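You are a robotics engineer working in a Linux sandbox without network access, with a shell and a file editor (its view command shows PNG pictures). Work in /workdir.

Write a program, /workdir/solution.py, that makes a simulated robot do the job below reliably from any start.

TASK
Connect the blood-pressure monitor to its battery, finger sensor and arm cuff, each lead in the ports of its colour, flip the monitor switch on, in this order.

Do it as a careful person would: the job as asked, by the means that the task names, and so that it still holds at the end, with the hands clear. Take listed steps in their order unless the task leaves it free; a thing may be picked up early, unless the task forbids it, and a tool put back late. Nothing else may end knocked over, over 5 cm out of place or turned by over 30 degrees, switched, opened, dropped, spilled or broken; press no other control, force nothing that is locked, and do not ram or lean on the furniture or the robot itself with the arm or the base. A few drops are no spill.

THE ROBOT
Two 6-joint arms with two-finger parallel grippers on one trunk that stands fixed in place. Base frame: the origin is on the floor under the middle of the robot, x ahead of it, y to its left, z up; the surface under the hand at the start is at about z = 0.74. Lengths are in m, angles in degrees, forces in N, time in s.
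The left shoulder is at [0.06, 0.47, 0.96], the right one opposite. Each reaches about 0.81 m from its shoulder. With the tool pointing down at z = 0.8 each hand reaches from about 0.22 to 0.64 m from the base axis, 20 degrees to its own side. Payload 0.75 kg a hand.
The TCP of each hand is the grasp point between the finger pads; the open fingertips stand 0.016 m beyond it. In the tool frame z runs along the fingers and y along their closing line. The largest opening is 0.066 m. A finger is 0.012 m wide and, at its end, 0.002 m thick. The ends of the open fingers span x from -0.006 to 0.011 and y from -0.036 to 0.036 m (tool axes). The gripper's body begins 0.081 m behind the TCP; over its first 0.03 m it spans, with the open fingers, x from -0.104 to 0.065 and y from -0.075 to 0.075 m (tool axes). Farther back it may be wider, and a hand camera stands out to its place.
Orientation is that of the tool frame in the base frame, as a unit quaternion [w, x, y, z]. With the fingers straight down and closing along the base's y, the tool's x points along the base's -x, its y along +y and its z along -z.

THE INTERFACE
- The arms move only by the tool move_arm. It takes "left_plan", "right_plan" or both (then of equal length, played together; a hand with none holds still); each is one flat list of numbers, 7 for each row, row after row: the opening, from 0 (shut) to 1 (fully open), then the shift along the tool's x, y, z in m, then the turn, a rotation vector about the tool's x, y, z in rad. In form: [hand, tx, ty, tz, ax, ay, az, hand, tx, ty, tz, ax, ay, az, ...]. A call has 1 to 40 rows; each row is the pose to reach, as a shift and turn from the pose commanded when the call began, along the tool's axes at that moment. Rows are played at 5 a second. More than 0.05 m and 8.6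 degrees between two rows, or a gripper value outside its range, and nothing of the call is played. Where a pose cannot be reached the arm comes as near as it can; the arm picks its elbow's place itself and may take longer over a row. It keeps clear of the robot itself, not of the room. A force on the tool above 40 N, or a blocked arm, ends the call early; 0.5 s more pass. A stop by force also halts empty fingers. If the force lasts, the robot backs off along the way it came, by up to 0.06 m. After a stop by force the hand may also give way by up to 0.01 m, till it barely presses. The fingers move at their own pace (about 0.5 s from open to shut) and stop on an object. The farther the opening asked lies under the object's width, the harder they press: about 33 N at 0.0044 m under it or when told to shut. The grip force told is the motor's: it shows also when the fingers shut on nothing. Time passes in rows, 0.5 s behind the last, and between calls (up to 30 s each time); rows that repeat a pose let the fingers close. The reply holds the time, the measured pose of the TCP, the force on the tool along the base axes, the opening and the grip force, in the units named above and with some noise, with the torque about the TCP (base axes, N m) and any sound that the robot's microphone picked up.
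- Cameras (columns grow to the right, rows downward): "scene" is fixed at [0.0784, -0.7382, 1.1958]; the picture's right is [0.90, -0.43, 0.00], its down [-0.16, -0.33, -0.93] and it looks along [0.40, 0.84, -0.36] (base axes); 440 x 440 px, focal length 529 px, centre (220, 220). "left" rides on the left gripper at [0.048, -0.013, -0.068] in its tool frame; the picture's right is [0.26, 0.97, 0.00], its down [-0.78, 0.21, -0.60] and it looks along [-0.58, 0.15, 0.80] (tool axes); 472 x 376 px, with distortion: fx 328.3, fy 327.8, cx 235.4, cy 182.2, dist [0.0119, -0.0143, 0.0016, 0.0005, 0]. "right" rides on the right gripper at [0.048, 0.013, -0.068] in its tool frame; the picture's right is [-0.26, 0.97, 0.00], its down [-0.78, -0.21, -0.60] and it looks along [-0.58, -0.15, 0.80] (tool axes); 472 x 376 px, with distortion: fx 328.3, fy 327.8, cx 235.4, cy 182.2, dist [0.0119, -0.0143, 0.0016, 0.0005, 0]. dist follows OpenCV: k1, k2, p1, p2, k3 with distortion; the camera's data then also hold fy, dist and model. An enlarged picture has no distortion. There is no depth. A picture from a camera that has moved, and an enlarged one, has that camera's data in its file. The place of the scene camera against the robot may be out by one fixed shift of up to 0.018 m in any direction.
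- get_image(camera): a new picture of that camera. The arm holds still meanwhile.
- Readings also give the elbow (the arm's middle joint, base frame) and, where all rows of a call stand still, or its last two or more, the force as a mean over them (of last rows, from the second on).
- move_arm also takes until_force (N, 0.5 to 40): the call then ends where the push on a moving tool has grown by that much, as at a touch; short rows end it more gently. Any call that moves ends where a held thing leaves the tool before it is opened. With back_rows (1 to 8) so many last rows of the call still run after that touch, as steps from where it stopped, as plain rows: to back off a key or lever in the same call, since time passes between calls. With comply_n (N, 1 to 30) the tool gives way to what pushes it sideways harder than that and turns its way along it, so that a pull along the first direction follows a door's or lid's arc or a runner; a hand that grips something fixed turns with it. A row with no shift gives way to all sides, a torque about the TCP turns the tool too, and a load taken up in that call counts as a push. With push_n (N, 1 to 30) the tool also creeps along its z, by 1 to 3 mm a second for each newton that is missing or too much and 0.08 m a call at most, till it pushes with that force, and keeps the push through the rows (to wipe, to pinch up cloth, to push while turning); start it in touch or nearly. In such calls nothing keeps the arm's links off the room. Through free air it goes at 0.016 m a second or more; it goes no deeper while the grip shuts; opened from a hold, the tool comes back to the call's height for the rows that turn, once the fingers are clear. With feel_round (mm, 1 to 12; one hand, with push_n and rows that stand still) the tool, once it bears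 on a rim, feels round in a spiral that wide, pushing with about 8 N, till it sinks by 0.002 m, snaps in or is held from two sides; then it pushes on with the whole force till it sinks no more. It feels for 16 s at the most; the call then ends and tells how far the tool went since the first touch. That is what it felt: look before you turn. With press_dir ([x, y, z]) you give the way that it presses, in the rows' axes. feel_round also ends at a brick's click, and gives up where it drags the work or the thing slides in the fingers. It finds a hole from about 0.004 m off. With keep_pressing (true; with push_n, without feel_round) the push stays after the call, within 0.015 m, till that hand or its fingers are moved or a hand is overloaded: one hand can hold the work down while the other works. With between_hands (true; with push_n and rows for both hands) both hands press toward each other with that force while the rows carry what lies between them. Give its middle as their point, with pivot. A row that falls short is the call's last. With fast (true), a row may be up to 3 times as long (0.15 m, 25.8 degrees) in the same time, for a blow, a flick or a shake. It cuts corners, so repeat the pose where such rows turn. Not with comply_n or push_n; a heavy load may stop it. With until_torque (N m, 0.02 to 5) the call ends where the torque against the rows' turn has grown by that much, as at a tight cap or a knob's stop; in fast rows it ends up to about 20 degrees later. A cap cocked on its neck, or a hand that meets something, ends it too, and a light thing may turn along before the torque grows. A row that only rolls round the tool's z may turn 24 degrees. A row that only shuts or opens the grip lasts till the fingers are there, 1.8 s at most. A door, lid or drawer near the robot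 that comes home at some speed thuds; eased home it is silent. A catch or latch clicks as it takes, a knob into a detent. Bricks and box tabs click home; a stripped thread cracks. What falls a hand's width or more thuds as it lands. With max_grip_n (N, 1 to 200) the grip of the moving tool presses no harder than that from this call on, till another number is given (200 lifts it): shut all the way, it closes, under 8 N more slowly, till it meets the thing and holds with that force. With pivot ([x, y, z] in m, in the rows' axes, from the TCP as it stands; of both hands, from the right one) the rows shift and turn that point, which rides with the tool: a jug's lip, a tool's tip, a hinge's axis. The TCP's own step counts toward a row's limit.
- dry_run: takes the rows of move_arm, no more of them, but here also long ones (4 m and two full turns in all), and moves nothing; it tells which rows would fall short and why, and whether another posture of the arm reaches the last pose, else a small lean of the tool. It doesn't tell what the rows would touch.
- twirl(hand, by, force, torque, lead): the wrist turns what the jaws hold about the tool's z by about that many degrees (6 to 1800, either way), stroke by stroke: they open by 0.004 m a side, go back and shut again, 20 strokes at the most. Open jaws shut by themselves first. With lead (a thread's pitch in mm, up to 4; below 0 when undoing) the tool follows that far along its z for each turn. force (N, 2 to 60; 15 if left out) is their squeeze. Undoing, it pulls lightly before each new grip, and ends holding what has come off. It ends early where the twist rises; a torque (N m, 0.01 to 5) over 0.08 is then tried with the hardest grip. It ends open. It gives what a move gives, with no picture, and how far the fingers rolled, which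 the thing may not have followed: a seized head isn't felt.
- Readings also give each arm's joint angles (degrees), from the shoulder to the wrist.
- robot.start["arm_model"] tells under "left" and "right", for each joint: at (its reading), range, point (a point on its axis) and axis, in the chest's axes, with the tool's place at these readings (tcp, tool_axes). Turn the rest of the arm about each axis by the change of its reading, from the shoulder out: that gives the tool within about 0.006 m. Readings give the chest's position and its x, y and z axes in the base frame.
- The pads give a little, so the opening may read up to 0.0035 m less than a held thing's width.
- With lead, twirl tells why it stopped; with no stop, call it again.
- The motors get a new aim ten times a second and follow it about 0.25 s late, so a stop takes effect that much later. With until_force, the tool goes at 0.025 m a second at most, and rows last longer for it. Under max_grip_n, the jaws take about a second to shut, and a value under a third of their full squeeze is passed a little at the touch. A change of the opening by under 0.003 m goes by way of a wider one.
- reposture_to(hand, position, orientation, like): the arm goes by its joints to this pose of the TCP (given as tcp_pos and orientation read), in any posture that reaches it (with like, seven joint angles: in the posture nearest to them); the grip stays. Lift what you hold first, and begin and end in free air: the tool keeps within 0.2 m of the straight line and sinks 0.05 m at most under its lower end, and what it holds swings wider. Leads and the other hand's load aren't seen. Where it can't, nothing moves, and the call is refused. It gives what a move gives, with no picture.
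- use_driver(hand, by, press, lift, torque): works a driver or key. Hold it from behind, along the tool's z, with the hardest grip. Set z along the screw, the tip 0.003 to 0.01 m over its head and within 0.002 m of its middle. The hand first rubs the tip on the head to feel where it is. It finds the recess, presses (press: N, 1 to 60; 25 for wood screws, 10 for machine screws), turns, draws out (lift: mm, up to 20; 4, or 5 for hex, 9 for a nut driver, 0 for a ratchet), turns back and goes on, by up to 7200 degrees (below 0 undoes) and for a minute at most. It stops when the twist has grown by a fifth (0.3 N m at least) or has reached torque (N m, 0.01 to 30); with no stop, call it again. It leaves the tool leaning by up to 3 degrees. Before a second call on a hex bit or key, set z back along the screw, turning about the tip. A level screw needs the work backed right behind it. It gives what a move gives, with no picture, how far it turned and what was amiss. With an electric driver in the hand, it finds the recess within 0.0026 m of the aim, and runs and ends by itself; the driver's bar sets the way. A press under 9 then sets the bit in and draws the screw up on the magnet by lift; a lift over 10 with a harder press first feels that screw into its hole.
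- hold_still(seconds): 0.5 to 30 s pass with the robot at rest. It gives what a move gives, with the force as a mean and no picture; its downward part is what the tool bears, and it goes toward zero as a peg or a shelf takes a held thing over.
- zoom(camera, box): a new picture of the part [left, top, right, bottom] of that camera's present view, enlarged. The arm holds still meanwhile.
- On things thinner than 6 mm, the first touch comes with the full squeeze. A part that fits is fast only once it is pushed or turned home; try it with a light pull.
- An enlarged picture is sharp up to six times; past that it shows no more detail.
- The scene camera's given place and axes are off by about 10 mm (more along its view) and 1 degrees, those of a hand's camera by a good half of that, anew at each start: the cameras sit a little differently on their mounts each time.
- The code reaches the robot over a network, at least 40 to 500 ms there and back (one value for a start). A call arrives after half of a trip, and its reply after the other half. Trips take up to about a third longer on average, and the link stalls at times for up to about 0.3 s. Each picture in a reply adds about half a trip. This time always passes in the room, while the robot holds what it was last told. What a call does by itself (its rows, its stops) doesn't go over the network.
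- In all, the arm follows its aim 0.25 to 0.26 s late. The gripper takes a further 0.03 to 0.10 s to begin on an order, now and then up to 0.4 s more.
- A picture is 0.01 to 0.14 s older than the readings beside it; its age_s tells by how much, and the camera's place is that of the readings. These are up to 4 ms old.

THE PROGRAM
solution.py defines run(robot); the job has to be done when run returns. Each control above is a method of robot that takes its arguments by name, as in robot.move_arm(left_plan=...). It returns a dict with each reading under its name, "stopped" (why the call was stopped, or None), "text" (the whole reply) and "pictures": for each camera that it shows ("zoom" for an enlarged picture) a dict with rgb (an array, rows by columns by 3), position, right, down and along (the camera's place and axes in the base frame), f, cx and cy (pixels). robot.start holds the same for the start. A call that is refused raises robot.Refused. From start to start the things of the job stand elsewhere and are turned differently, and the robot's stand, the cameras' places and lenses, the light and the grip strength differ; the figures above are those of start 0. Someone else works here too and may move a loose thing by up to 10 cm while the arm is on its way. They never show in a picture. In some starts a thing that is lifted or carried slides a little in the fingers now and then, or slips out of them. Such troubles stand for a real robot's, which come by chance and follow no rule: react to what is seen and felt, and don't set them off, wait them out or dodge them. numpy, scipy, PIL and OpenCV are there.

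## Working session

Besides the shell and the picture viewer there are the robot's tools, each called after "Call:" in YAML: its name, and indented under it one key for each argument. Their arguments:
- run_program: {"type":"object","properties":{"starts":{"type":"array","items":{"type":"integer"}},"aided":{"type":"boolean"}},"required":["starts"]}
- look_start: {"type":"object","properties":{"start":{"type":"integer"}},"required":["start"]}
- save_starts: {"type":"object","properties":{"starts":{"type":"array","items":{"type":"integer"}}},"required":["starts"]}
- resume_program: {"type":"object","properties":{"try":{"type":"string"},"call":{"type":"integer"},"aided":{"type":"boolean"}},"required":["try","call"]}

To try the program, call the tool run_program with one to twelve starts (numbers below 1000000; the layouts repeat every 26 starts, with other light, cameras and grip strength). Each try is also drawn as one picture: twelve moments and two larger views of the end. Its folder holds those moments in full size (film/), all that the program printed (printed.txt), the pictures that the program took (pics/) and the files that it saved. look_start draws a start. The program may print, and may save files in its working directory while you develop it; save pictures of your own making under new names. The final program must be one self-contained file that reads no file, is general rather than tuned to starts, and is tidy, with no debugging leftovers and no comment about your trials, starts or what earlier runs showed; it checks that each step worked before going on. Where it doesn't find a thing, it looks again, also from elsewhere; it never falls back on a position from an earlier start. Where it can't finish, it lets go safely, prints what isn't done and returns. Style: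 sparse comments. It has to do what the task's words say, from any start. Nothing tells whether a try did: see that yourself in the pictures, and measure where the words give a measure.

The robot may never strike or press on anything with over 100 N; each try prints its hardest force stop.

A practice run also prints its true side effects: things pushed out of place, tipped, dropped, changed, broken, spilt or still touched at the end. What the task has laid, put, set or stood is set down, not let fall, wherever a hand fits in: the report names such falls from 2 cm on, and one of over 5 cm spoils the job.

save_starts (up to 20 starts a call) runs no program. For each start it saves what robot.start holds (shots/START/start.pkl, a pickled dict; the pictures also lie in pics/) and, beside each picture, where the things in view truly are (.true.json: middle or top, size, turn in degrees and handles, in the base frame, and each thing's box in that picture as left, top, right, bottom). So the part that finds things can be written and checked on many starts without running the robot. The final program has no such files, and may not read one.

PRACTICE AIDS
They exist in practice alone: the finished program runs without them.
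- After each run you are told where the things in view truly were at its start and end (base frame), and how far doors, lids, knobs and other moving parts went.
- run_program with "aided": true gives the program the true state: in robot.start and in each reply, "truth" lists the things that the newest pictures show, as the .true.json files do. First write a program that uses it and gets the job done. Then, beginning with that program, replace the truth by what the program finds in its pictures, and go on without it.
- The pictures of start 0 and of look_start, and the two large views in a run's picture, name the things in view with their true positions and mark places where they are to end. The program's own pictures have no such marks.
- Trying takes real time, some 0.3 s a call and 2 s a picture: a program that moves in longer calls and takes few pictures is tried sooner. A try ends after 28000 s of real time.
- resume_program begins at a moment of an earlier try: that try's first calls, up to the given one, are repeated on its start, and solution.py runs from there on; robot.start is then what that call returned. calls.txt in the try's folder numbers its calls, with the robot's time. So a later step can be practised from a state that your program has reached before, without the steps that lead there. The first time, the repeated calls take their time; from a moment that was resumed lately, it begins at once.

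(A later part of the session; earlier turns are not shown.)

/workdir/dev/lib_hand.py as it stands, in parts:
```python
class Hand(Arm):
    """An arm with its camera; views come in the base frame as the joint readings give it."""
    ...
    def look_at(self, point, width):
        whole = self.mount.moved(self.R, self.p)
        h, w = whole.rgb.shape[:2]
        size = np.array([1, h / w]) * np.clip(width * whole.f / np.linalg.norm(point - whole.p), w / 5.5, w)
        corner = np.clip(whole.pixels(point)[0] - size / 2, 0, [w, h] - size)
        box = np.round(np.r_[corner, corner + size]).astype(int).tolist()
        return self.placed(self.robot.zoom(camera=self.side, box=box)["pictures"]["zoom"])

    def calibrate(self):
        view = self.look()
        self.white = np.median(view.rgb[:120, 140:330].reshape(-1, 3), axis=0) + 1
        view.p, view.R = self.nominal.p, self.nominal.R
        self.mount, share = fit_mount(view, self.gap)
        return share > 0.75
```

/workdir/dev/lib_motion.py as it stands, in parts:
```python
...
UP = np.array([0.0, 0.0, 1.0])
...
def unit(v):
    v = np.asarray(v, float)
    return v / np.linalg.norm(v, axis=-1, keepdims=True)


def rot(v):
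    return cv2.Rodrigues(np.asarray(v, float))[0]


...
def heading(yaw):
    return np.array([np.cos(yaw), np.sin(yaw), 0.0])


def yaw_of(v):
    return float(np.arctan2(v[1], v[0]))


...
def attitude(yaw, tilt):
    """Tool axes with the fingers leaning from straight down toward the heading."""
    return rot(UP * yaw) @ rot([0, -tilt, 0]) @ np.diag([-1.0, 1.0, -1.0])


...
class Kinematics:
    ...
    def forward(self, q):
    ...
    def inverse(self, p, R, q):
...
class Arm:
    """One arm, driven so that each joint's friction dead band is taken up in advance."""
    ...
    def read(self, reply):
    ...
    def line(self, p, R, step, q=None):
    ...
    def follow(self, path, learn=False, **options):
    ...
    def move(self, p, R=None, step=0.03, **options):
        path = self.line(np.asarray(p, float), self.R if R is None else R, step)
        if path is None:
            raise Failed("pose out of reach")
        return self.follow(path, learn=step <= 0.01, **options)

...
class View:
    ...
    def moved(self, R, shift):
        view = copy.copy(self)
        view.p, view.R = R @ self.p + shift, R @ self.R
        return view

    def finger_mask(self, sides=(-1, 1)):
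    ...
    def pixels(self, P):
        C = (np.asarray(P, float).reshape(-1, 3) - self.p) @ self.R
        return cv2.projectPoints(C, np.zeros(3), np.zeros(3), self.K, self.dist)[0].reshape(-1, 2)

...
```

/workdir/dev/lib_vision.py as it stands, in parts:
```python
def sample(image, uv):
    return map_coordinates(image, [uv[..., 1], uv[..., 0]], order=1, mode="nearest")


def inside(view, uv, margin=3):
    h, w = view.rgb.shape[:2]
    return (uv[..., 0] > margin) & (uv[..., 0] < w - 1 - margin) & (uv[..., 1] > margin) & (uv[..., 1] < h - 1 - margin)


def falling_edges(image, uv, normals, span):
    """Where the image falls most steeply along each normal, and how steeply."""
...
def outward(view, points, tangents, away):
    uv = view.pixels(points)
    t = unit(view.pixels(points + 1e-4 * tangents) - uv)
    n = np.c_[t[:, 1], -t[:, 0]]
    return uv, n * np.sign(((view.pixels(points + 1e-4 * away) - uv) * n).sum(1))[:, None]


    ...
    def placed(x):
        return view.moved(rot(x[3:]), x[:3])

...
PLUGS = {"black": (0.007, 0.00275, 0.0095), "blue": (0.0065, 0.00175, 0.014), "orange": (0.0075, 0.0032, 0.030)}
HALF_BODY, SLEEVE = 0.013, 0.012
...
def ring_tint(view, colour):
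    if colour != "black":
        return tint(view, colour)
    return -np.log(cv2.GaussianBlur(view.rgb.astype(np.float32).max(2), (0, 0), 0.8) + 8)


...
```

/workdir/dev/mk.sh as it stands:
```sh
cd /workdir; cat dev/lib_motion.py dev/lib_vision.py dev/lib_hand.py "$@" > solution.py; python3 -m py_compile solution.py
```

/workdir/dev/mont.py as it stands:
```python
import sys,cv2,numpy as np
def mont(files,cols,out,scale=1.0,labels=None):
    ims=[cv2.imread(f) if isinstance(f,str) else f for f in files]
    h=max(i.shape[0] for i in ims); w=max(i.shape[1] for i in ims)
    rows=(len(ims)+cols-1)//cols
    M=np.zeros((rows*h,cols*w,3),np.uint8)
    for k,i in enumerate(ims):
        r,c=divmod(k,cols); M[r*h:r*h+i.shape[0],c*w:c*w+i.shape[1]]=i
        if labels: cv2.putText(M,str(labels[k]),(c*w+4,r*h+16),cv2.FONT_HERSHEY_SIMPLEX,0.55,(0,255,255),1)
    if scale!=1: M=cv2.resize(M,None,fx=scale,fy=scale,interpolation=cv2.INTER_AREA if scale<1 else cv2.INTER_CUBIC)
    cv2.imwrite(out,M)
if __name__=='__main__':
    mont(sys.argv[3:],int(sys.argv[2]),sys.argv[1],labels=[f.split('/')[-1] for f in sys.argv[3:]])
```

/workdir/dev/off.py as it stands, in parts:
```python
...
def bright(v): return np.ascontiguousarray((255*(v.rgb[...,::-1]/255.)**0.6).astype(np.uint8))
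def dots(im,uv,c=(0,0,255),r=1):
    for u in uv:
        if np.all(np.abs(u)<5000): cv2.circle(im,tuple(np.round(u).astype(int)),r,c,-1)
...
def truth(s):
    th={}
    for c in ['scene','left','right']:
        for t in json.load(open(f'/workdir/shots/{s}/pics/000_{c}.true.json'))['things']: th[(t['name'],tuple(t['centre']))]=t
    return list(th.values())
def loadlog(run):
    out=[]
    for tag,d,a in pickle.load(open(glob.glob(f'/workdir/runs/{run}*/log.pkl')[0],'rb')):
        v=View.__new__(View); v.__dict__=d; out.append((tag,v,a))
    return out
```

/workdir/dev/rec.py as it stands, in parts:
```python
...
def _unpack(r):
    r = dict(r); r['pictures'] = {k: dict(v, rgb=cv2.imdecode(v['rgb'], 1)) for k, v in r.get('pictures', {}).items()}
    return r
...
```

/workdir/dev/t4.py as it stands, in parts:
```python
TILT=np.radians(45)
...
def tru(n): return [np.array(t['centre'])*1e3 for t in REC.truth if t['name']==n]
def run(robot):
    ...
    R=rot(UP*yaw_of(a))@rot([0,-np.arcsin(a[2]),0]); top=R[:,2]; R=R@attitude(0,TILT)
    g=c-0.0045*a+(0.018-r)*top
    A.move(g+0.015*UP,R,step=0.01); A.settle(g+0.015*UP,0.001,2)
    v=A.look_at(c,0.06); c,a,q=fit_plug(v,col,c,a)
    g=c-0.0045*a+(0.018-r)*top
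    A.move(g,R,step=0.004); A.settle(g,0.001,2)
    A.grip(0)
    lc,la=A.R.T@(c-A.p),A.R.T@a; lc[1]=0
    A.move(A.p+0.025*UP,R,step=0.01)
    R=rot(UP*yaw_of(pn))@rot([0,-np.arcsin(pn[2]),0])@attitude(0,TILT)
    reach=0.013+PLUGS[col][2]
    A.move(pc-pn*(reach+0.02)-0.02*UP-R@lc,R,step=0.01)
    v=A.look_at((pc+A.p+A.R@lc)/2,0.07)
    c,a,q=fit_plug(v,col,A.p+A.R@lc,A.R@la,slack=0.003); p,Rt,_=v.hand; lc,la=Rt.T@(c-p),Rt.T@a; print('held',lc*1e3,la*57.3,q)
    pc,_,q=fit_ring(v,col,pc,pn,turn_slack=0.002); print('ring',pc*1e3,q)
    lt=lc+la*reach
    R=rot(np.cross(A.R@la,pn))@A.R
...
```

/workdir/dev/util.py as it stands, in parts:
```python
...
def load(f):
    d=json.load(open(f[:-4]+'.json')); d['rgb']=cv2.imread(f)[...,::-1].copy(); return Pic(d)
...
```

View /workdir/dev/m.png

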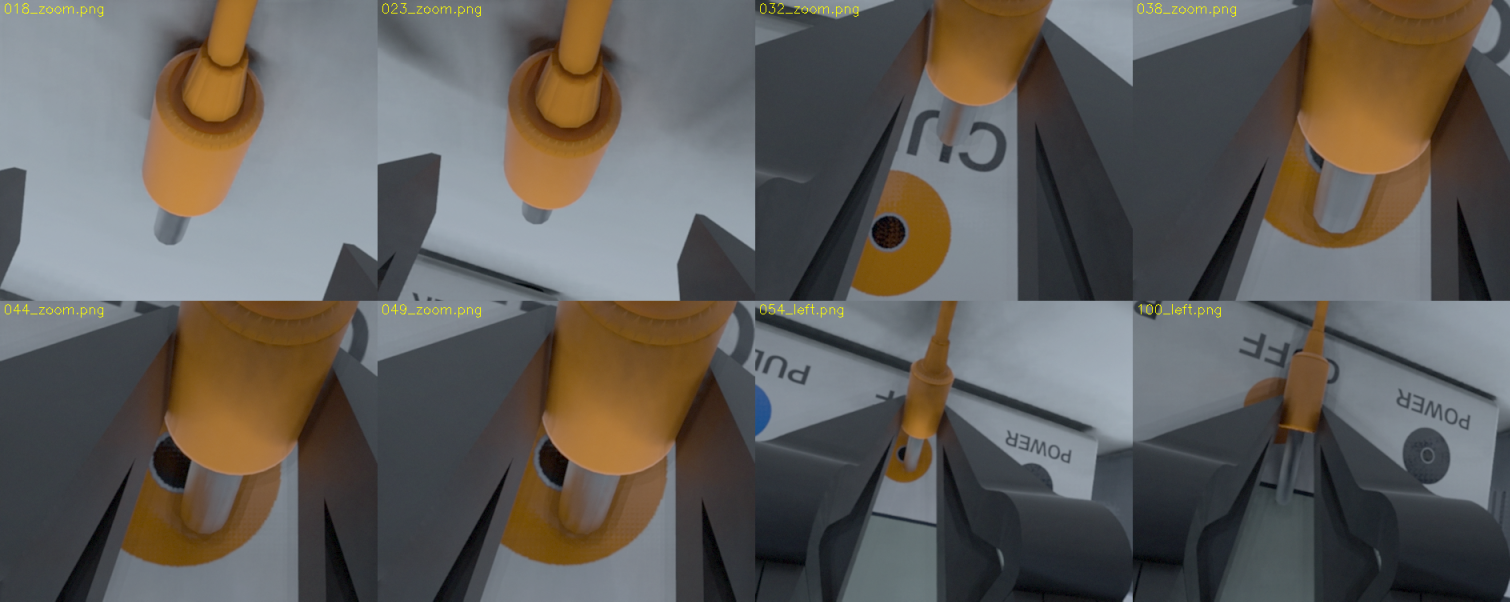

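```bash
cd /workdir/dev; python3 - <<'EOF'
import pickle
r=pickle.load(open('../runs/010_start8/rec.pkl','rb'))
for i,(n,kw,x) in enumerate(r['log'][:30]):
    if i>14: print(i+1,n,x['time_s'],x['left_tcp_pos'],x['left_finger_gap'],x['left_grip_force'],x['left_wrist_force'],[t['centre'] for t in x.get('truth',[]) if t['name']=='orange plug'][:1])
print([t for t in x['truth'] if t['name']=='orange plug'][0]); print(x['text'])
EOF
python3 - <<'EOF'
s=open('/workdir/dev/t4.py').read()
a=s.index("    A.move(A.p+0.025*UP,R,step=0.01)")
s=s[:a]+'''    print('call',len(REC.log))
    def pic(tag): A.look_at(A.p+A.R@lc,0.06); print(tag,A.p*1e3,A.gap,A.force,(A.R.T@(tru('orange plug')[0]-A.p*1e3)))
    pic('grip')
    A.move(A.p+0.008*UP,R,step=0.01); pic('lift')
    A.move(A.p+0.017*UP,R,step=0.01); pic('lift')
    R=rot(UP*yaw_of(pn))@rot([0,-np.arcsin(pn[2]),0])@attitude(0,TILT)
    reach=0.013+PLUGS[col][2]
    path=A.line(pc-pn*(reach+0.02)-0.02*UP-R@lc,R,0.01)
    for part in np.array_split(np.array(path),5):
        A.follow(list(part)); pic('carry')
'''
open('/workdir/dev/t5.py','w').write(s)
EOF
sh mk.sh dev/t5.py dev/rec.py
```

```text
Traceback (most recent call last):
  File "<stdin>", line 4, in <module>
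KeyError: 'time_s'
```

Call:
run_program:
  starts: [8]
  aided: true

```text
start 8: the program ran to its end; ended at 35 s after 39 calls; force stops 0; side effects: vm orange lead a is still touched; vm orange lead a does not stay where it was left; picture: runs/011_start8/film.png
truly, at the start (base frame, m): orange lead middle [0.28, -0.005, 0.744]; orange plug middle [0.391, 0.085, 0.747], turned -61.0 degrees; orange plug middle [0.419, 0.032, 0.747], turned -66.0 degrees; black lead middle [0.312, 0.238, 0.743]; black plug middle [0.439, 0.277, 0.747], turned -86.0 degrees; black plug middle [0.443, 0.217, 0.747], turned -86.0 degrees; blue lead middle [0.314, -0.135, 0.743]; blue plug middle [0.448, -0.138, 0.746], turned -104.0 degrees; blue plug middle [0.434, -0.196, 0.746], turned -104.0 degrees; monitor switch middle [0.57, -0.014, 0.915], turned to -10.0 degrees (shut -10.0, open 10.0); arm cuff middle [0.575, -0.278, 0.854], turned -85.0 degrees; blood-pressure monitor middle [0.6, 0.07, 0.843], turned -90.0 degrees; finger sensor middle [0.6, -0.125, 0.798], turned -90.0 degrees
truly, at the end (base frame, m): orange lead middle [0.321, 0.019, 0.746]; orange plug middle [0.478, 0.075, 0.761], turned -89.0 degrees; orange plug middle [0.422, 0.033, 0.748], turned -58.0 degrees; black lead middle [0.312, 0.238, 0.743]; black plug middle [0.439, 0.277, 0.747], turned -86.0 degrees; black plug middle [0.443, 0.217, 0.747], turned -86.0 degrees; blue lead middle [0.314, -0.135, 0.743]; blue plug middle [0.448, -0.138, 0.747], turned -104.0 degrees; blue plug middle [0.434, -0.196, 0.746], turned -104.0 degrees; monitor switch middle [0.57, -0.014, 0.915], turned to -10.0 degrees (shut -10.0, open 10.0); blood-pressure monitor middle [0.6,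 0.07, 0.843], turned -90.0 degrees; finger sensor middle [0.6, -0.125, 0.798], turned -90.0 degrees; battery pack middle [0.584, 0.294, 0.808], turned -75.0 degrees; arm cuff middle [0.575, -0.278, 0.854], turned -85.0 degrees; float dome middle [0.425, 0.46, 0.757], turned 90.0 degrees
truly, parts that move: monitor switch turns from -10 (shut) to 10 (open) degrees: -10 at the start, -10 to -10 on the way, -10 at the end
ring [549.1  78.4 791.6] [57.3  0.9  2.2] 1.0
ring [547.3  80.3 791.3] [57.3  1.1  1.8] 1.0
call 24
grip [390.6  84.5 767.6] 0.0138 [  3.7 -11.9   0.8] [14.3  2.1 13.5]
lift [389.3  85.1 774. ] 0.0138 [  7.8 -18.5  -9.2] [14.3  2.3 12.5]
lift [388.3  88.9 789.6] 0.0138 [ 3.6 -7.8 -9.8] [14.1  2.1 12.2]
carry [410.5  86.  787.5] 0.0138 [  6.4 -17.3  -8.7] [14.1 -0.2 12. ]
carry [431.5  84.2 785.3] 0.0138 [  9.5 -17.9  -9.9] [12.6 -1.5 11.8]
carry [451.4  81.1 783.9] 0.0138 [  9.1 -16.   -9.5] [12.9 -2.2 10.9]
carry [464.5  80.9 780.4] 0.0138 [  6.6 -11.5  -8.5] [12.5 -2.9 10.7]
carry [478.7  78.4 778.1] 0.0138 [-1.5 -0.3  5.2] [12.9 -3.4 11.2]
```

```bash
cd /workdir/dev; cat > lastpics.py <<'EOF'
import sys,glob,cv2,numpy as np
from mont import mont
run=sys.argv[1]; fs=sorted(glob.glob(f'/workdir/runs/{run}*/pics/*.png'))
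sel=eval('fs['+sys.argv[2]+']') if ':' in sys.argv[2] else [f for f in fs if int(f.split('/')[-1][:3]) in eval(sys.argv[2]+',')]
mont([(255*(cv2.imread(f)/255.)**0.6).astype(np.uint8) for f in sel],int(sys.argv[3]) if len(sys.argv)>3 else 4,'/workdir/dev/m.png',float(sys.argv[4]) if len(sys.argv)>4 else 0.7,labels=[f.split('/')[-1][:-4] for f in sel])
EOF
python3 lastpics.py 011 -8:; python3 - <<'EOF'
import pickle
r=pickle.load(open('../runs/011_start8/rec.pkl','rb'))
for i in (-2,-1): print({k:(v if k not in('pictures','truth','text') else '..') for k,v in r['log'][i][2].items() if not k.startswith('right')})
print([t for t in r['log'][-1][2]['truth'] if t['name']=='orange plug'][0])
EOF
```

```text
{'stopped': None, 'text': '..', 'time_s': 35.0, 'left_tcp_pos': [0.4787, 0.0784, 0.7781], 'left_orientation': [0.395, -0.008, 0.919, 0.003], 'left_wrist_force': [-1.5, -0.3, 5.2], 'left_torque': [0.16, -0.07, 0.28], 'left_finger_gap': 0.0138, 'left_grip_force': 28.2, 'left_joint angles': [55.2, 47.2, 0.0, 85.9, -69.3, 40.1, 109.5], 'left_elbow': [0.2085, 0.2555, 1.1193], "left joints allow a turn about the tool's z of": [280.0, -60.0], 'chest position': [0.0001, -0.0002, 0.96], 'chest axes': [[1.0, 0.0, 0.0], [0.0, 1.0, 0.0], [0.0, 0.0, 1.0]], 'truth': '..', 'pictures': '..'}
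{'stopped': None, 'text': '..', '2.47 times; it has an f, cx and cy of its own': '', 'truth': '..', 'pictures': '..'}
{'name': 'orange plug', 'centre': [0.478, 0.075, 0.761], 'size': [0.015, 0.015, 0.068], 'yaw': -89.0, 'tilt': 90, 'foot_top_z': [0.753, 0.769]}
```

View /workdir/dev/m.png

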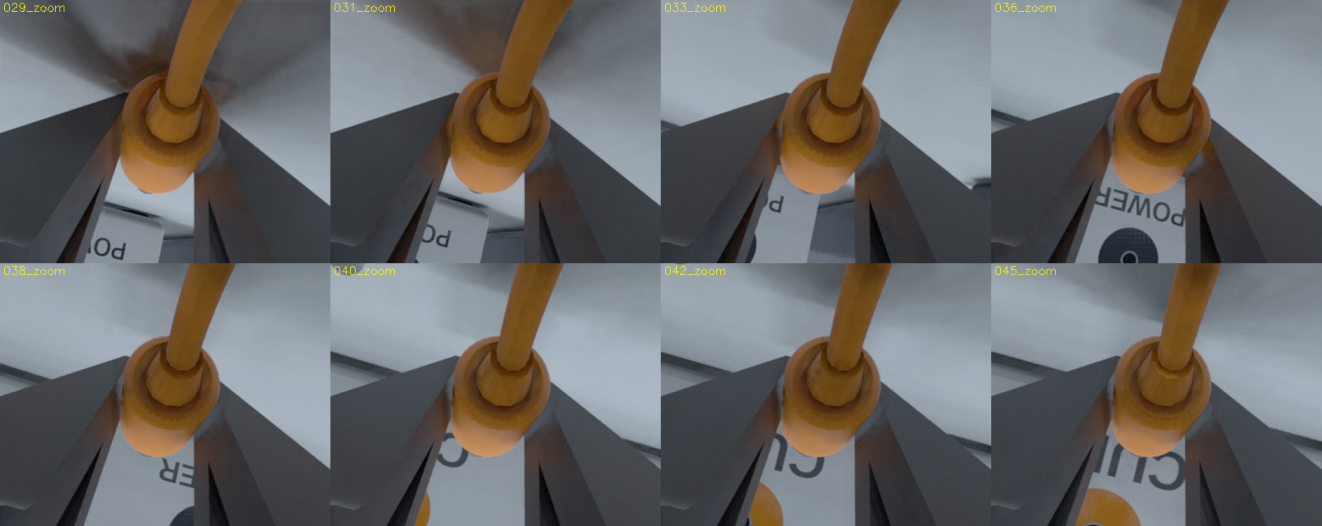

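```bash
cd /workdir/dev; cat >> lib_vision.py <<'EOF'


def held_axis(tilt):
    """In the tool frame, the axis of a level plug held with the tool at this tilt."""
    return np.array([-np.cos(tilt), 0.0, np.sin(tilt)])


def rims(view, colour, centres, axis):
    """Both end rims of a plug's body: points, outward directions, and which lie on its silhouette."""
    a = np.arange(48) * 2 * np.pi / 48
    side = np.array([0.0, 1.0, 0.0])
    out = np.tile(np.cos(a)[:, None] * side + np.sin(a)[:, None] * np.cross(axis, side), (2, 1))
    end = np.repeat([-1, 1], len(a))
    points = centres[..., None, :] + (HALF_BODY - 0.0004) * end[:, None] * axis + PLUGS[colour][0] * out
    return points, out, end * (unit(view.p - points) * out).sum(-1) > 0.02


def fit_held(view, colour, centre, tilt, search=True):
    """A plug between the fingers, in the tool frame: middle, tilt, and the share of each rim that fits."""
    p, R, gap = view.hand
    image, hidden = ring_tint(view, colour), view.finger_mask()
    view = view.moved(R.T, -R.T @ p)

    def project(P):
        C = (P - view.p) @ view.R
        return C[..., :2] / C[..., 2:] * view.f + view.K[:2, 2]

    if search:
        sight, best = unit((centre - view.p) * [1, 0, 1]), -np.inf
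        a, b = np.meshgrid(np.arange(-0.012, 0.0121, 0.002), np.arange(-0.009, 0.0091, 0.0005))
        centres = centre + a.reshape(-1, 1) * sight + b.reshape(-1, 1) * np.cross(sight, [0, 1, 0])
        for t in tilt + np.radians(np.arange(-15, 31, 1.5)):
            points, out, shown = rims(view, colour, centres, held_axis(t))
            uv = project(points)
            shown &= inside(view, uv) & (sample(hidden, uv) < 0.5)
            step = sample(image, project(points - 0.0006 * out)) - sample(image, project(points + 0.0006 * out))
            step = (shown * np.tanh(step / 0.2)).reshape(len(centres), 2, -1)
            score = (step.sum(2) / (shown.reshape(step.shape).sum(2) + 4)).sum(1) - 5 * np.hypot(a, b).ravel()
            if score.max() > best:
                best, found = score.max(), (centres[score.argmax()], t)
        centre, tilt = found
    x0 = x = np.r_[centre, tilt]
    scale = view.f / np.linalg.norm(centre - view.p)
    for span in (0.001, 0.0006):
        points, out, shown = rims(view, colour, x[:3], held_axis(x[3]))
        uv, normals = outward(view, points, np.cross(held_axis(x[3]), out), out)
        edges, steep = falling_edges(image, uv, normals, span * scale)
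        shown &= inside(view, uv) & (sample(hidden, uv) < 0.5)
        ok = shown & (steep > 0.01)

        def misfit(x):
            off = ((project(rims(view, colour, x[:3], held_axis(x[3]))[0]) - edges) * normals).sum(1) * ok
            return np.r_[off / (0.00007 * scale), (x - x0 * [1, 0, 1, 1]) / [0.002, 0.0002, 0.002, 0.03]]

        fit = least_squares(misfit, x, loss="cauchy", x_scale=[1e-3] * 3 + [0.05], max_nfev=20)
        x = fit.x
    good = ok & (np.abs(fit.fun[:len(ok)]) < 2.5)
    return x[:3], x[3], good.reshape(2, -1).sum(1) / np.maximum(shown.reshape(2, -1).sum(1), 6)
EOF
cat >> off.py <<'EOF'
exec(open('/workdir/dev/lib_hand.py').read())
def run(robot): pass
exec(open('/workdir/dev/rec.py').read())
def loadrec(run):
    """yields (index, name, kw, reply, view or None) with hands calibrated at their first get_image"""
    old=pickle.load(open(glob.glob(f'/workdir/runs/{run}*/rec.pkl')[0],'rb'))
    class R: pass
    rb=R(); rb.start=_unpack(old['start'])
    H={s:Hand(rb,s) for s in('left','right')}; done=set(); out=[]
    for i,(n,kw,r) in enumerate(old['log']):
        if isinstance(r,str): continue
        r=_unpack(r); v=None
        if n=='move_arm':
            for s,h in H.items():
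                h.read(r)
                if s+'_plan' in kw: h.opening=kw[s+'_plan'][-7]
        elif n in('get_image','zoom') and kw['camera']!='scene':
            h=H[kw['camera']]; pic=list(r['pictures'].values())[0]
            if h.side not in done:
                done.add(h.side); h.look=lambda h=h,pic=pic:h.placed(pic); h.calibrate()
            v=h.placed(pic); v.side=h.side; v.opening=h.opening
        out.append((i+1,n,kw,r,v))
    return out
EOF
cat > h1.py <<'EOF'
from off import *
V=[]
L=loadlog('007'); V+=[(L[i][1],c) for i,c in((10,'black'),(12,'black'),(14,'black'),(25,'blue'),(27,'blue'))]
L=loadlog('008'); V+=[(L[i][1],c) for i,c in((9,'blue'),(25,'orange'))]
for run,k in(('010',[0,1]),('011',[0,4,7])):
    Z=[v for i,n,kw,r,v in loadrec(run) if n=='zoom' and v.opening==0]; V+=[(Z[j],'orange') for j in k]
ims=[]
for v,col in V:
    t=time.time(); c,tilt,q=fit_held(v,col,np.array([0.005,0,0.011]),np.radians(45)); print(col,c*1e3,np.degrees(tilt).round(1),q,round(time.time()-t,2))
    p,R,g=v.hand; w=v.moved(R.T,-R.T@p); P,o,s=rims(w,col,c,held_axis(tilt)); im=bright(v); uv=w.pixels(P); m=sample(v.finger_mask(),uv)<0.5
    dots(im,uv[s&m],(0,255,0),2); dots(im,uv[s&~m],(0,0,255),2); dots(im,w.pixels(c+held_axis(tilt)*(0.013+PLUGS[col][2])),(255,255,0),3); ims.append(im)
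mont(ims,4,'m.png',0.75)
EOF
python3 h1.py
```

```text
black [ 6.48  0.15 19.6 ] 67.3 [0.8 1. ] 0.32
black [ 5.1  -0.02 -2.69] 50.8 [0.33 0.5 ] 0.33
black [ 7.38 -0.05 12.33] 52.9 [0.81 0.  ] 0.31
blue [ 4.59  0.03 10.28] 43.8 [0.63 1.  ] 0.32
blue [-6.61  0.05 23.7 ] 53.5 [0.83 0.33] 0.33
blue [ 7.22 -0.06 11.92] 33.8 [0.57 0.86] 0.32
orange [4.99 0.45 8.54] 48.9 [0.5 1. ] 0.32
orange [ 1.2   0.01 14.16] 53.1 [0.43 1.  ] 0.33
orange [ 3.96  0.52 16.48] 32.5 [0.5  0.76] 0.34
orange [ 2.16  0.43 13.91] 40.5 [0.62 0.95] 0.32
orange [ 2.19  0.37 13.78] 40.3 [0.65 0.95] 0.32
orange [ 4.26 -0.03  9.95] 43.0 [0.79 0.5 ] 0.32
```

View /workdir/dev/m.png

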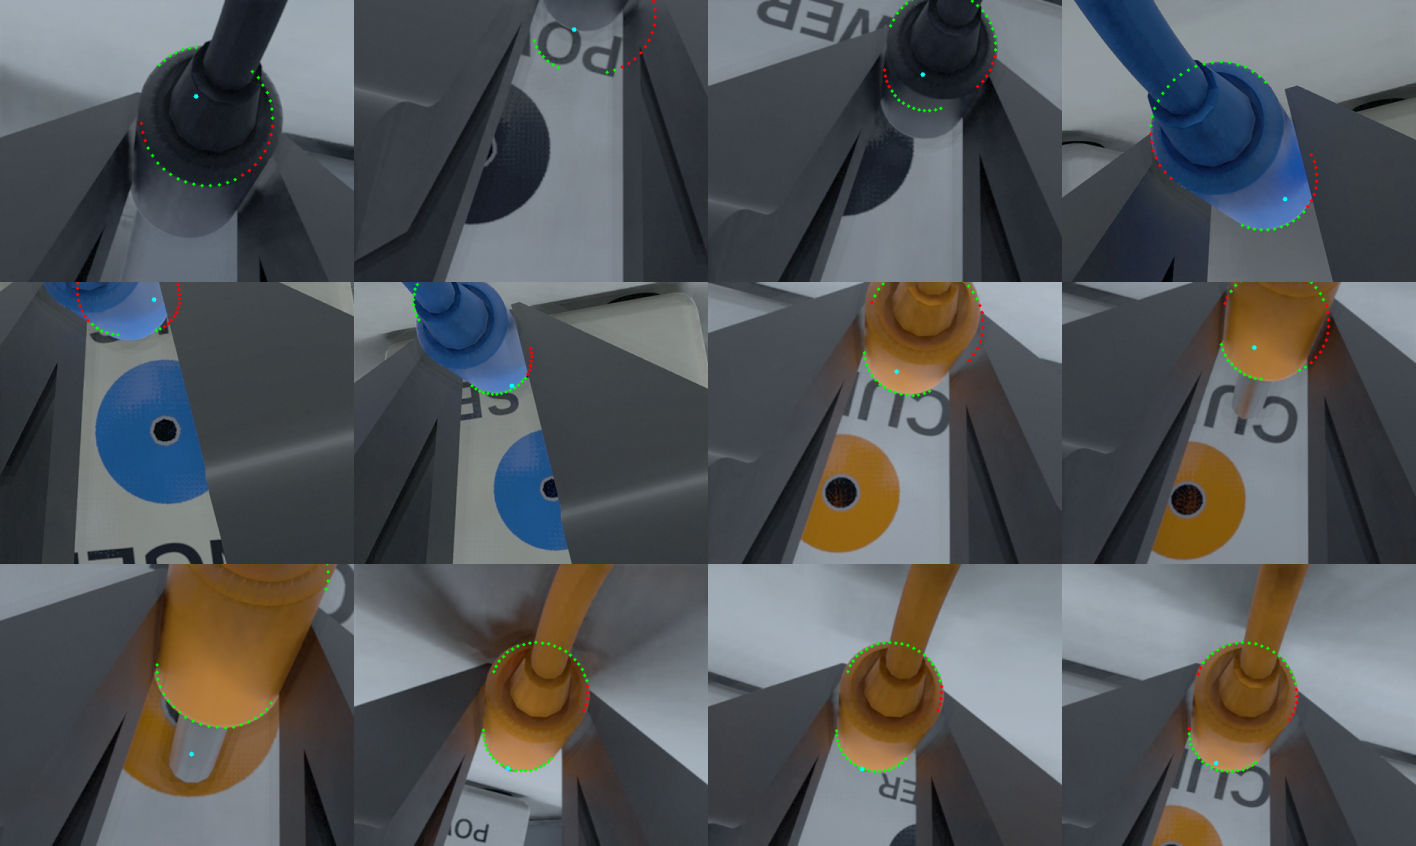

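```bash
cd /workdir/dev; cat > r1.py <<'EOF'
from off import *
T=np.radians(45)
for s in range(26):
    st=pickle.load(open(f'/workdir/shots/{s}/start.pkl','rb'))
    class R: start=st
    A={k:Arm(R,k) for k in('left','right')}
    if s==0: print(np.degrees(A['left'].kin.limits).T)
    for k,a in A.items():
        a.q=a.line(np.array([0.28,0.2*(1 if k=='left' else -1),0.96]),attitude(0,0),0.03)[-1]
    out=[]
    for col,arms in(('black',['left']),('blue',['right']),('orange',['left','right'])):
        for t in sorted([t for t in truth(s) if t['name']==col+' plug'],key=lambda t:-t['centre'][1]):
            yaw=np.radians(t['yaw']+90); c=np.array(t['centre'])-heading(yaw)*(PLUGS[col][2]-0.012)/2
            w=[]
            for k in arms:
                p=A[k].line(c-0.0045*heading(yaw)+0.011*UP,attitude(yaw,T),0.03)
                w.append('--' if p is None else '%d'%np.degrees(p[-1][4]))
            out.append('%s(%d,%d,%d):%s'%(col[:3],c[0]*100,c[1]*100,np.degrees(yaw),'/'.join(w)))
    print(s,' '.join(out))
EOF
python3 r1.py
```

```text
[[-175. -104.    2. -175. -105. -175.]
 [ 175.   70.  178.  175.  126.  175.]]
0 bla(34,20,36):57 bla(38,15,36):62 blu(44,-22,5):29 blu(45,-28,5):30 ora(46,10,-20):21/-- ora(44,4,-20):25/--
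1 bla(42,24,36):51 bla(45,19,36):56 blu(41,-22,29):-- blu(44,-27,29):-- ora(41,-1,37):--/14 ora(45,-5,37):--/11
2 bla(46,22,-13):25 bla(44,16,-19):24 blu(37,-11,31):25 blu(40,-16,31):25 ora(42,9,-24):22/-- ora(40,4,-26):23/--
3 bla(46,16,-4):29 bla(46,10,-4):32 blu(44,-24,-36):51 blu(41,-29,-35):47 ora(45,-3,2):55/41 ora(45,-9,5):--/33
4 bla(40,25,13):39 bla(41,20,12):40 blu(39,-16,-26):53 blu(37,-21,-26):49 ora(40,9,-20):26/-- ora(38,3,-21):28/--
5 bla(41,21,12):40 bla(43,15,9):41 blu(43,-16,-22):49 blu(40,-22,-22):45 ora(44,2,-29):18/-- ora(41,-2,-29):23/74
6 bla(39,18,23):49 bla(42,13,19):50 blu(41,-15,32):24 blu(44,-20,32):-- ora(41,3,4):47/49 ora(40,-1,-2):48/48
7 bla(46,22,-28):23 bla(43,16,-28):23 blu(41,-15,-14):44 blu(40,-21,-14):41 ora(45,-2,-27):23/73 ora(43,-7,-27):30/64
8 bla(44,27,4):33 bla(44,21,4):34 blu(44,-13,-14):45 blu(43,-19,-14):41 ora(38,8,29):65/29 ora(41,2,24):68/28
9 bla(41,19,12):41 bla(43,13,16):48 blu(43,-20,19):26 blu(45,-26,19):27 ora(41,5,-32):18/-- ora(37,0,-31):22/--
10 bla(40,25,18):41 bla(42,19,18):44 blu(42,-23,-12):38 blu(41,-28,-12):37 ora(45,2,-17):28/-- ora(43,-2,-17):34/61
11 bla(46,16,-9):26 bla(45,10,-9):29 blu(43,-19,-9):38 blu(42,-25,-9):36 ora(40,4,19):61/34 ora(42,-1,19):71/28
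12 bla(42,16,2):36 bla(42,10,2):39 blu(42,-13,17):26 blu(44,-19,17):25 ora(42,5,19):59/35 ora(44,0,19):68/29
13 bla(47,25,9):33 bla(48,19,8):35 blu(42,-18,29):24 blu(45,-23,29):-- ora(45,5,-35):12/-- ora(42,1,-38):13/--
14 bla(45,21,25):46 bla(47,16,25):51 blu(41,-23,12):31 blu(42,-29,12):33 ora(40,4,34):76/20 ora(43,0,34):--/15
15 bla(39,23,18):42 bla(41,17,18):46 blu(44,-20,-39):58 blu(40,-24,-39):53 ora(38,2,23):68/30 ora(41,-2,22):--/26
16 bla(37,25,26):46 bla(40,19,26):50 blu(41,-16,-1):36 blu(41,-22,-1):34 ora(43,-3,-5):46/49 ora(42,-9,-5):--/43
17 bla(38,22,5):37 bla(39,16,5):39 blu(43,-18,14):27 blu(45,-24,14):27 ora(45,3,-4):39/57 ora(44,-2,-4):46/48
18 bla(40,25,-21):32 bla(38,19,-21):30 blu(36,-15,34):28 blu(40,-20,34):-- ora(43,4,-29):18/-- ora(40,0,-29):21/80
19 bla(42,20,-19):27 bla(40,15,-19):27 blu(37,-15,29):28 blu(40,-20,29):29 ora(41,6,-20):26/-- ora(39,1,-20):30/71
20 bla(39,20,14):43 bla(41,14,14):46 blu(41,-22,-1):35 blu(40,-28,-1):35 ora(39,1,33):80/20 ora(42,-3,33):--/16
21 bla(43,20,-6):30 bla(42,14,-6):31 blu(36,-11,32):26 blu(39,-16,32):26 ora(40,10,-23):24/-- ora(41,3,-20):27/--
22 bla(38,18,18):47 bla(40,12,17):50 blu(41,-16,16):28 blu(42,-22,16):29 ora(38,2,3):49/49 ora(40,-3,8):63/37
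23 bla(40,20,-4):34 bla(39,14,-4):35 blu(37,-15,28):28 blu(40,-21,28):29 ora(44,-4,-9):44/51 ora(43,-10,-9):--/45
24 bla(45,23,5):33 bla(45,17,5):36 blu(41,-12,10):31 blu(42,-17,10):30 ora(46,-1,2):51/43 ora(46,-6,2):--/37
25 bla(47,19,2):31 bla(47,13,-1):32 blu(43,-18,2):32 blu(43,-24,2):32 ora(43,4,-19):26/-- ora(41,0,-20):30/67
```

```bash
cd /workdir/dev; cat > r2.py <<'EOF'
from off import *
T=np.radians(45)
st=pickle.load(open(f'/workdir/shots/0/start.pkl','rb'))
class R: start=st
A={k:Arm(R,k) for k in('left','right')}
def solve(a,p,R,branch):
    q0=a.q.copy(); q0[3]=0; q0[4]=branch*0.6; q0[1]=0.7; q0[2]=1.6
    q,m=a.kin.inverse(p,R,q0)
    if q[4]*branch<0: q[3]-=np.sign(q[3])*np.pi; q[4]*=-1; q[5]-=np.sign(q[5])*np.pi
    return q,m
a=A['right']; print(np.degrees(a.q))
for z,tilt in((0.757,45),(0.807,45),(0.845,45),(0.845,55),(0.88,55)):
    print('z',z,'tilt',tilt)
    for y in(-0.3,-0.2,-0.1,0):
        o=[]
        for x in(0.28,0.36,0.44,0.52):
            p=np.array([x,y,z]); yaw=np.arctan2(y+0.47,x-0.06)
            q,m=solve(a,p,attitude(yaw,np.radians(tilt)),-1); 
            o.append('%4d/%4d'%(np.degrees(q[3]),np.degrees(q[4])) if m<1e-3 else '   --    ')
        print('  y',y,*o)
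print('yaw range at z .757')
for y in(-0.3,-0.2,-0.1,-0.05,0,0.05,0.1):
    o=[]
    for x in(0.32,0.38,0.44,0.48,0.52):
        ok=[]
        for yaw in range(-90,120,5):
            q,m=solve(a,np.array([x,y,0.757 if x<0.5 else 0.796]),attitude(np.radians(yaw),T),-1)
            if m<1e-3 and q[2]>0.2: ok.append(yaw)
        o.append('%4d..%4d'%(min(ok),max(ok)) if ok else '    --    ')
    print('  y',y,*o)
print('switch')
for tilt in (10,20,30,45):
  for yaw in (0,20,42):
    q,m=solve(a,np.array([0.59,-0.014,0.95]),attitude(np.radians(yaw),np.radians(tilt)),1); print(tilt,yaw,np.degrees(q).round(),round(m,4))
EOF
python3 r2.py
```

```text
[50.85 11.61 80.46  0.1  88.61 50.69]
z 0.757 tilt 45
  y -0.3    0/ -57    0/ -42    0/ -30    0/ -19
  y -0.2    0/ -42    0/ -32    0/ -23    0/ -13
  y -0.1    0/ -28    0/ -21    0/ -14    0/  -4
  y 0    0/ -15    0/  -9    0/  -2 -179/  -7
z 0.807 tilt 45
  y -0.3    0/ -39    0/ -30    0/ -21    0/ -12
  y -0.2    0/ -29    0/ -22    0/ -15    0/  -6
  y -0.1    0/ -19    0/ -14    0/  -7 -179/   0
  y 0    0/  -8    0/  -3 -179/  -3    --    
z 0.845 tilt 45
  y -0.3    0/ -23    0/ -19    0/ -13    0/  -6
  y -0.2    0/ -19    0/ -14    0/  -8    0/  -1
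  y -0.1    0/ -12    0/  -7    0/  -1 -179/  -5
  y 0    0/  -2 -179/  -1 -179/  -7    --    
z 0.845 tilt 55
  y -0.3    0/ -47    0/ -39    0/ -31    0/ -23
  y -0.2    0/ -39    0/ -32    0/ -26    0/ -18
  y -0.1    0/ -30    0/ -24    0/ -18    0/ -10
  y 0    0/ -19    0/ -15    0/  -8    0/   0
z 0.88 tilt 55
  y -0.3    0/ -29    0/ -28    0/ -23    0/ -16
  y -0.2    0/ -27    0/ -24    0/ -19    0/ -12
  y -0.1    0/ -22    0/ -18    0/ -12    0/  -5
  y 0    0/ -14    0/  -9    0/  -4 -179/  -3
yaw range at z .757
  y -0.3  -90.. 115  -90.. 115  -90.. 115  -90.. 115  -90.. 115
  y -0.2  -90.. 115  -90.. 115  -90.. 115  -85.. 115  -75.. 115
  y -0.1  -85.. 115  -75.. 115  -60.. 115  -50.. 115  -45.. 115
  y -0.05  -60.. 115  -50.. 115  -40.. 115  -30.. 115  -25.. 110
  y 0  -40.. 115  -30.. 115  -20.. 115  -15.. 110  -10.. 100
  y 0.05  -15.. 115  -10.. 115    0.. 110    5..  95   10..  85
  y 0.1    5.. 115   10.. 110   20..  95   30..  75   45..  60
switch
10 0 [43. 57. 24. -6. 90. 42.] 0.0903
10 20 [42. 57. 24. -3. 89. 22.] 0.0846
10 42 [41. 57. 25.  0. 88. -0.] 0.0819
20 0 [ 45.  58.  23. -13.  84.  44.] 0.0664
20 20 [43. 57. 23. -7. 81. 23.] 0.0537
20 42 [41. 56. 25.  0. 78. -1.] 0.0483
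30 0 [ 47.  58.  23. -20.  77.  47.] 0.0419
30 20 [ 44.  58.  23. -12.  72.  25.] 0.0227
30 42 [40. 57. 25.  1. 68. -2.] 0.0153
45 0 [ 50.  70.   2. -33.  76.  48.] 0.0085
45 20 [ 46.  51.  42. -24.  48.  36.] 0.0
45 42 [40. 47. 49.  2. 39. -3.] 0.0
```

```bash
cd /workdir/dev; cat > k1.py <<'EOF'
from off import *
D,kd=pickle.load(open('../runs/010_start8/data.pkl','rb'))
K=Kinematics.__new__(Kinematics); K.__dict__=kd
E=np.array([d[1]-d[2] for d in D]); T=np.array([-K.forward(d[2])[2].T@np.r_[d[3],d[4]] for d in D]); T3=np.array([-K.forward(d[2])[2][:3].T@d[3] for d in D])
for name,t in(('full',T),('force',T3)):
  for j in range(6):
    A=np.c_[E[:,j],np.ones(len(E))]; x=np.linalg.lstsq(A,t[:,j],rcond=None)[0]; print(name,j,x,'res',np.std(A@x-t[:,j]).round(2),'spread',np.std(t[:,j]).round(2))
for d,e,t in list(zip(D,E,T))[:12]: print(d[0],np.degrees(e),t,d[3],d[4])
EOF
python3 k1.py
```

```text
full 0 [167.89   0.21] res 1.05 spread 2.76
full 1 [98.84  0.82] res 0.94 spread 1.06
full 2 [191.9   -2.54] res 1.98 spread 2.13
full 3 [40.84  0.23] res 0.4 spread 0.5
full 4 [204.41   0.05] res 1.19 spread 1.38
full 5 [ 5.18 -0.05] res 0.07 spread 0.08
force 0 [166.81   0.25] res 1.16 spread 2.78
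force 1 [99.1  0.8] res 1.01 spread 1.12
force 2 [190.37  -2.55] res 2.05 spread 2.2
force 3 [38.23  0.23] res 0.44 spread 0.53
force 4 [171.26  -0.04] res 1.34 spread 1.47
force 5 [-0.04  0.  ] res 0.0 spread 0.0
0 [-0.31 -0.69  0.04 -1.08 -0.32  0.35] [ 0.36 -2.07 -3.84 -1.18 -1.87 -0.07] [-9.1  8.6  0.1] [0.06 0.14 0.18]
0 [ 0.04 -0.62  0.06 -0.83 -0.2   0.5 ] [ 1.61 -1.73 -2.97 -0.69 -1.62 -0.03] [-4.7  8.1 -0.3] [0.02 0.04 0.07]
0 [-1.39 -0.77  0.38 -1.16  0.26  0.82] [-3.69 -1.01 -1.56 -0.78  0.16  0.07] [-8.5 -0.4 -0.5] [-0.02 -0.09 -0.13]
0 [-2.26 -0.78  0.46 -1.31  0.2   0.74] [-6.79 -1.65 -0.86 -0.93  1.5   0.18] [-8.4 -7.1 -2.8] [ 0.05 -0.04 -0.21]
0 [-4.72 -0.89  0.68 -1.41  0.12  0.8 ] [-13.58   1.42   1.8   -1.07   3.28   0.19] [-13.4 -17.7   1.3] [ 0.18  0.11 -0.07]
0 [ 0.01 -0.72  0.42 -0.82  0.06  0.69] [ 0.69 -0.52 -1.69 -0.58 -0.73 -0.1 ] [-4.3  5.4  0.7] [-0.35  0.17 -0.2 ]
3 [-0.04 -0.72  0.51  0.02 -0.13  0.26] [-0.59 -0.25 -0.24 -0.07  0.08  0.05] [-1.1 -0.2 -0.3] [ 0.01 -0.04 -0.07]
3 [ 0.09 -0.64  0.45  0.29 -0.11  0.06] [0.16 0.3  1.44 0.49 0.88 0.06] [ 4.9 -3.4 -1.2] [-0.04 -0.08 -0.13]
3 [-0.14 -0.66  0.46 -0.59 -0.    0.19] [ 1.1  -0.57 -1.65 -0.48 -0.85 -0.07] [-3.5  5.5  0.6] [-0.25  0.15 -0.14]
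3 [-0.13 -0.7   0.64 -1.35 -0.18  0.77] [-0.16 -0.17 -1.28 -0.52 -0.76 -0.06] [-4.6  3.2  1.3] [-0.01  0.17  0.11]
3 [-0.24 -0.77  0.53 -2.11 -0.15  0.78] [-0.84 -0.49 -2.09 -0.9  -0.98 -0.07] [-7.8  4.4  1.6] [-0.04  0.27  0.1 ]
3 [-0.   -0.79  0.64 -0.61 -0.22  0.82] [ 1.15 -1.06 -2.23 -0.37 -1.33  0.05] [-4.6  6.2  0.3] [ 0.08 -0.09 -0.01]
```

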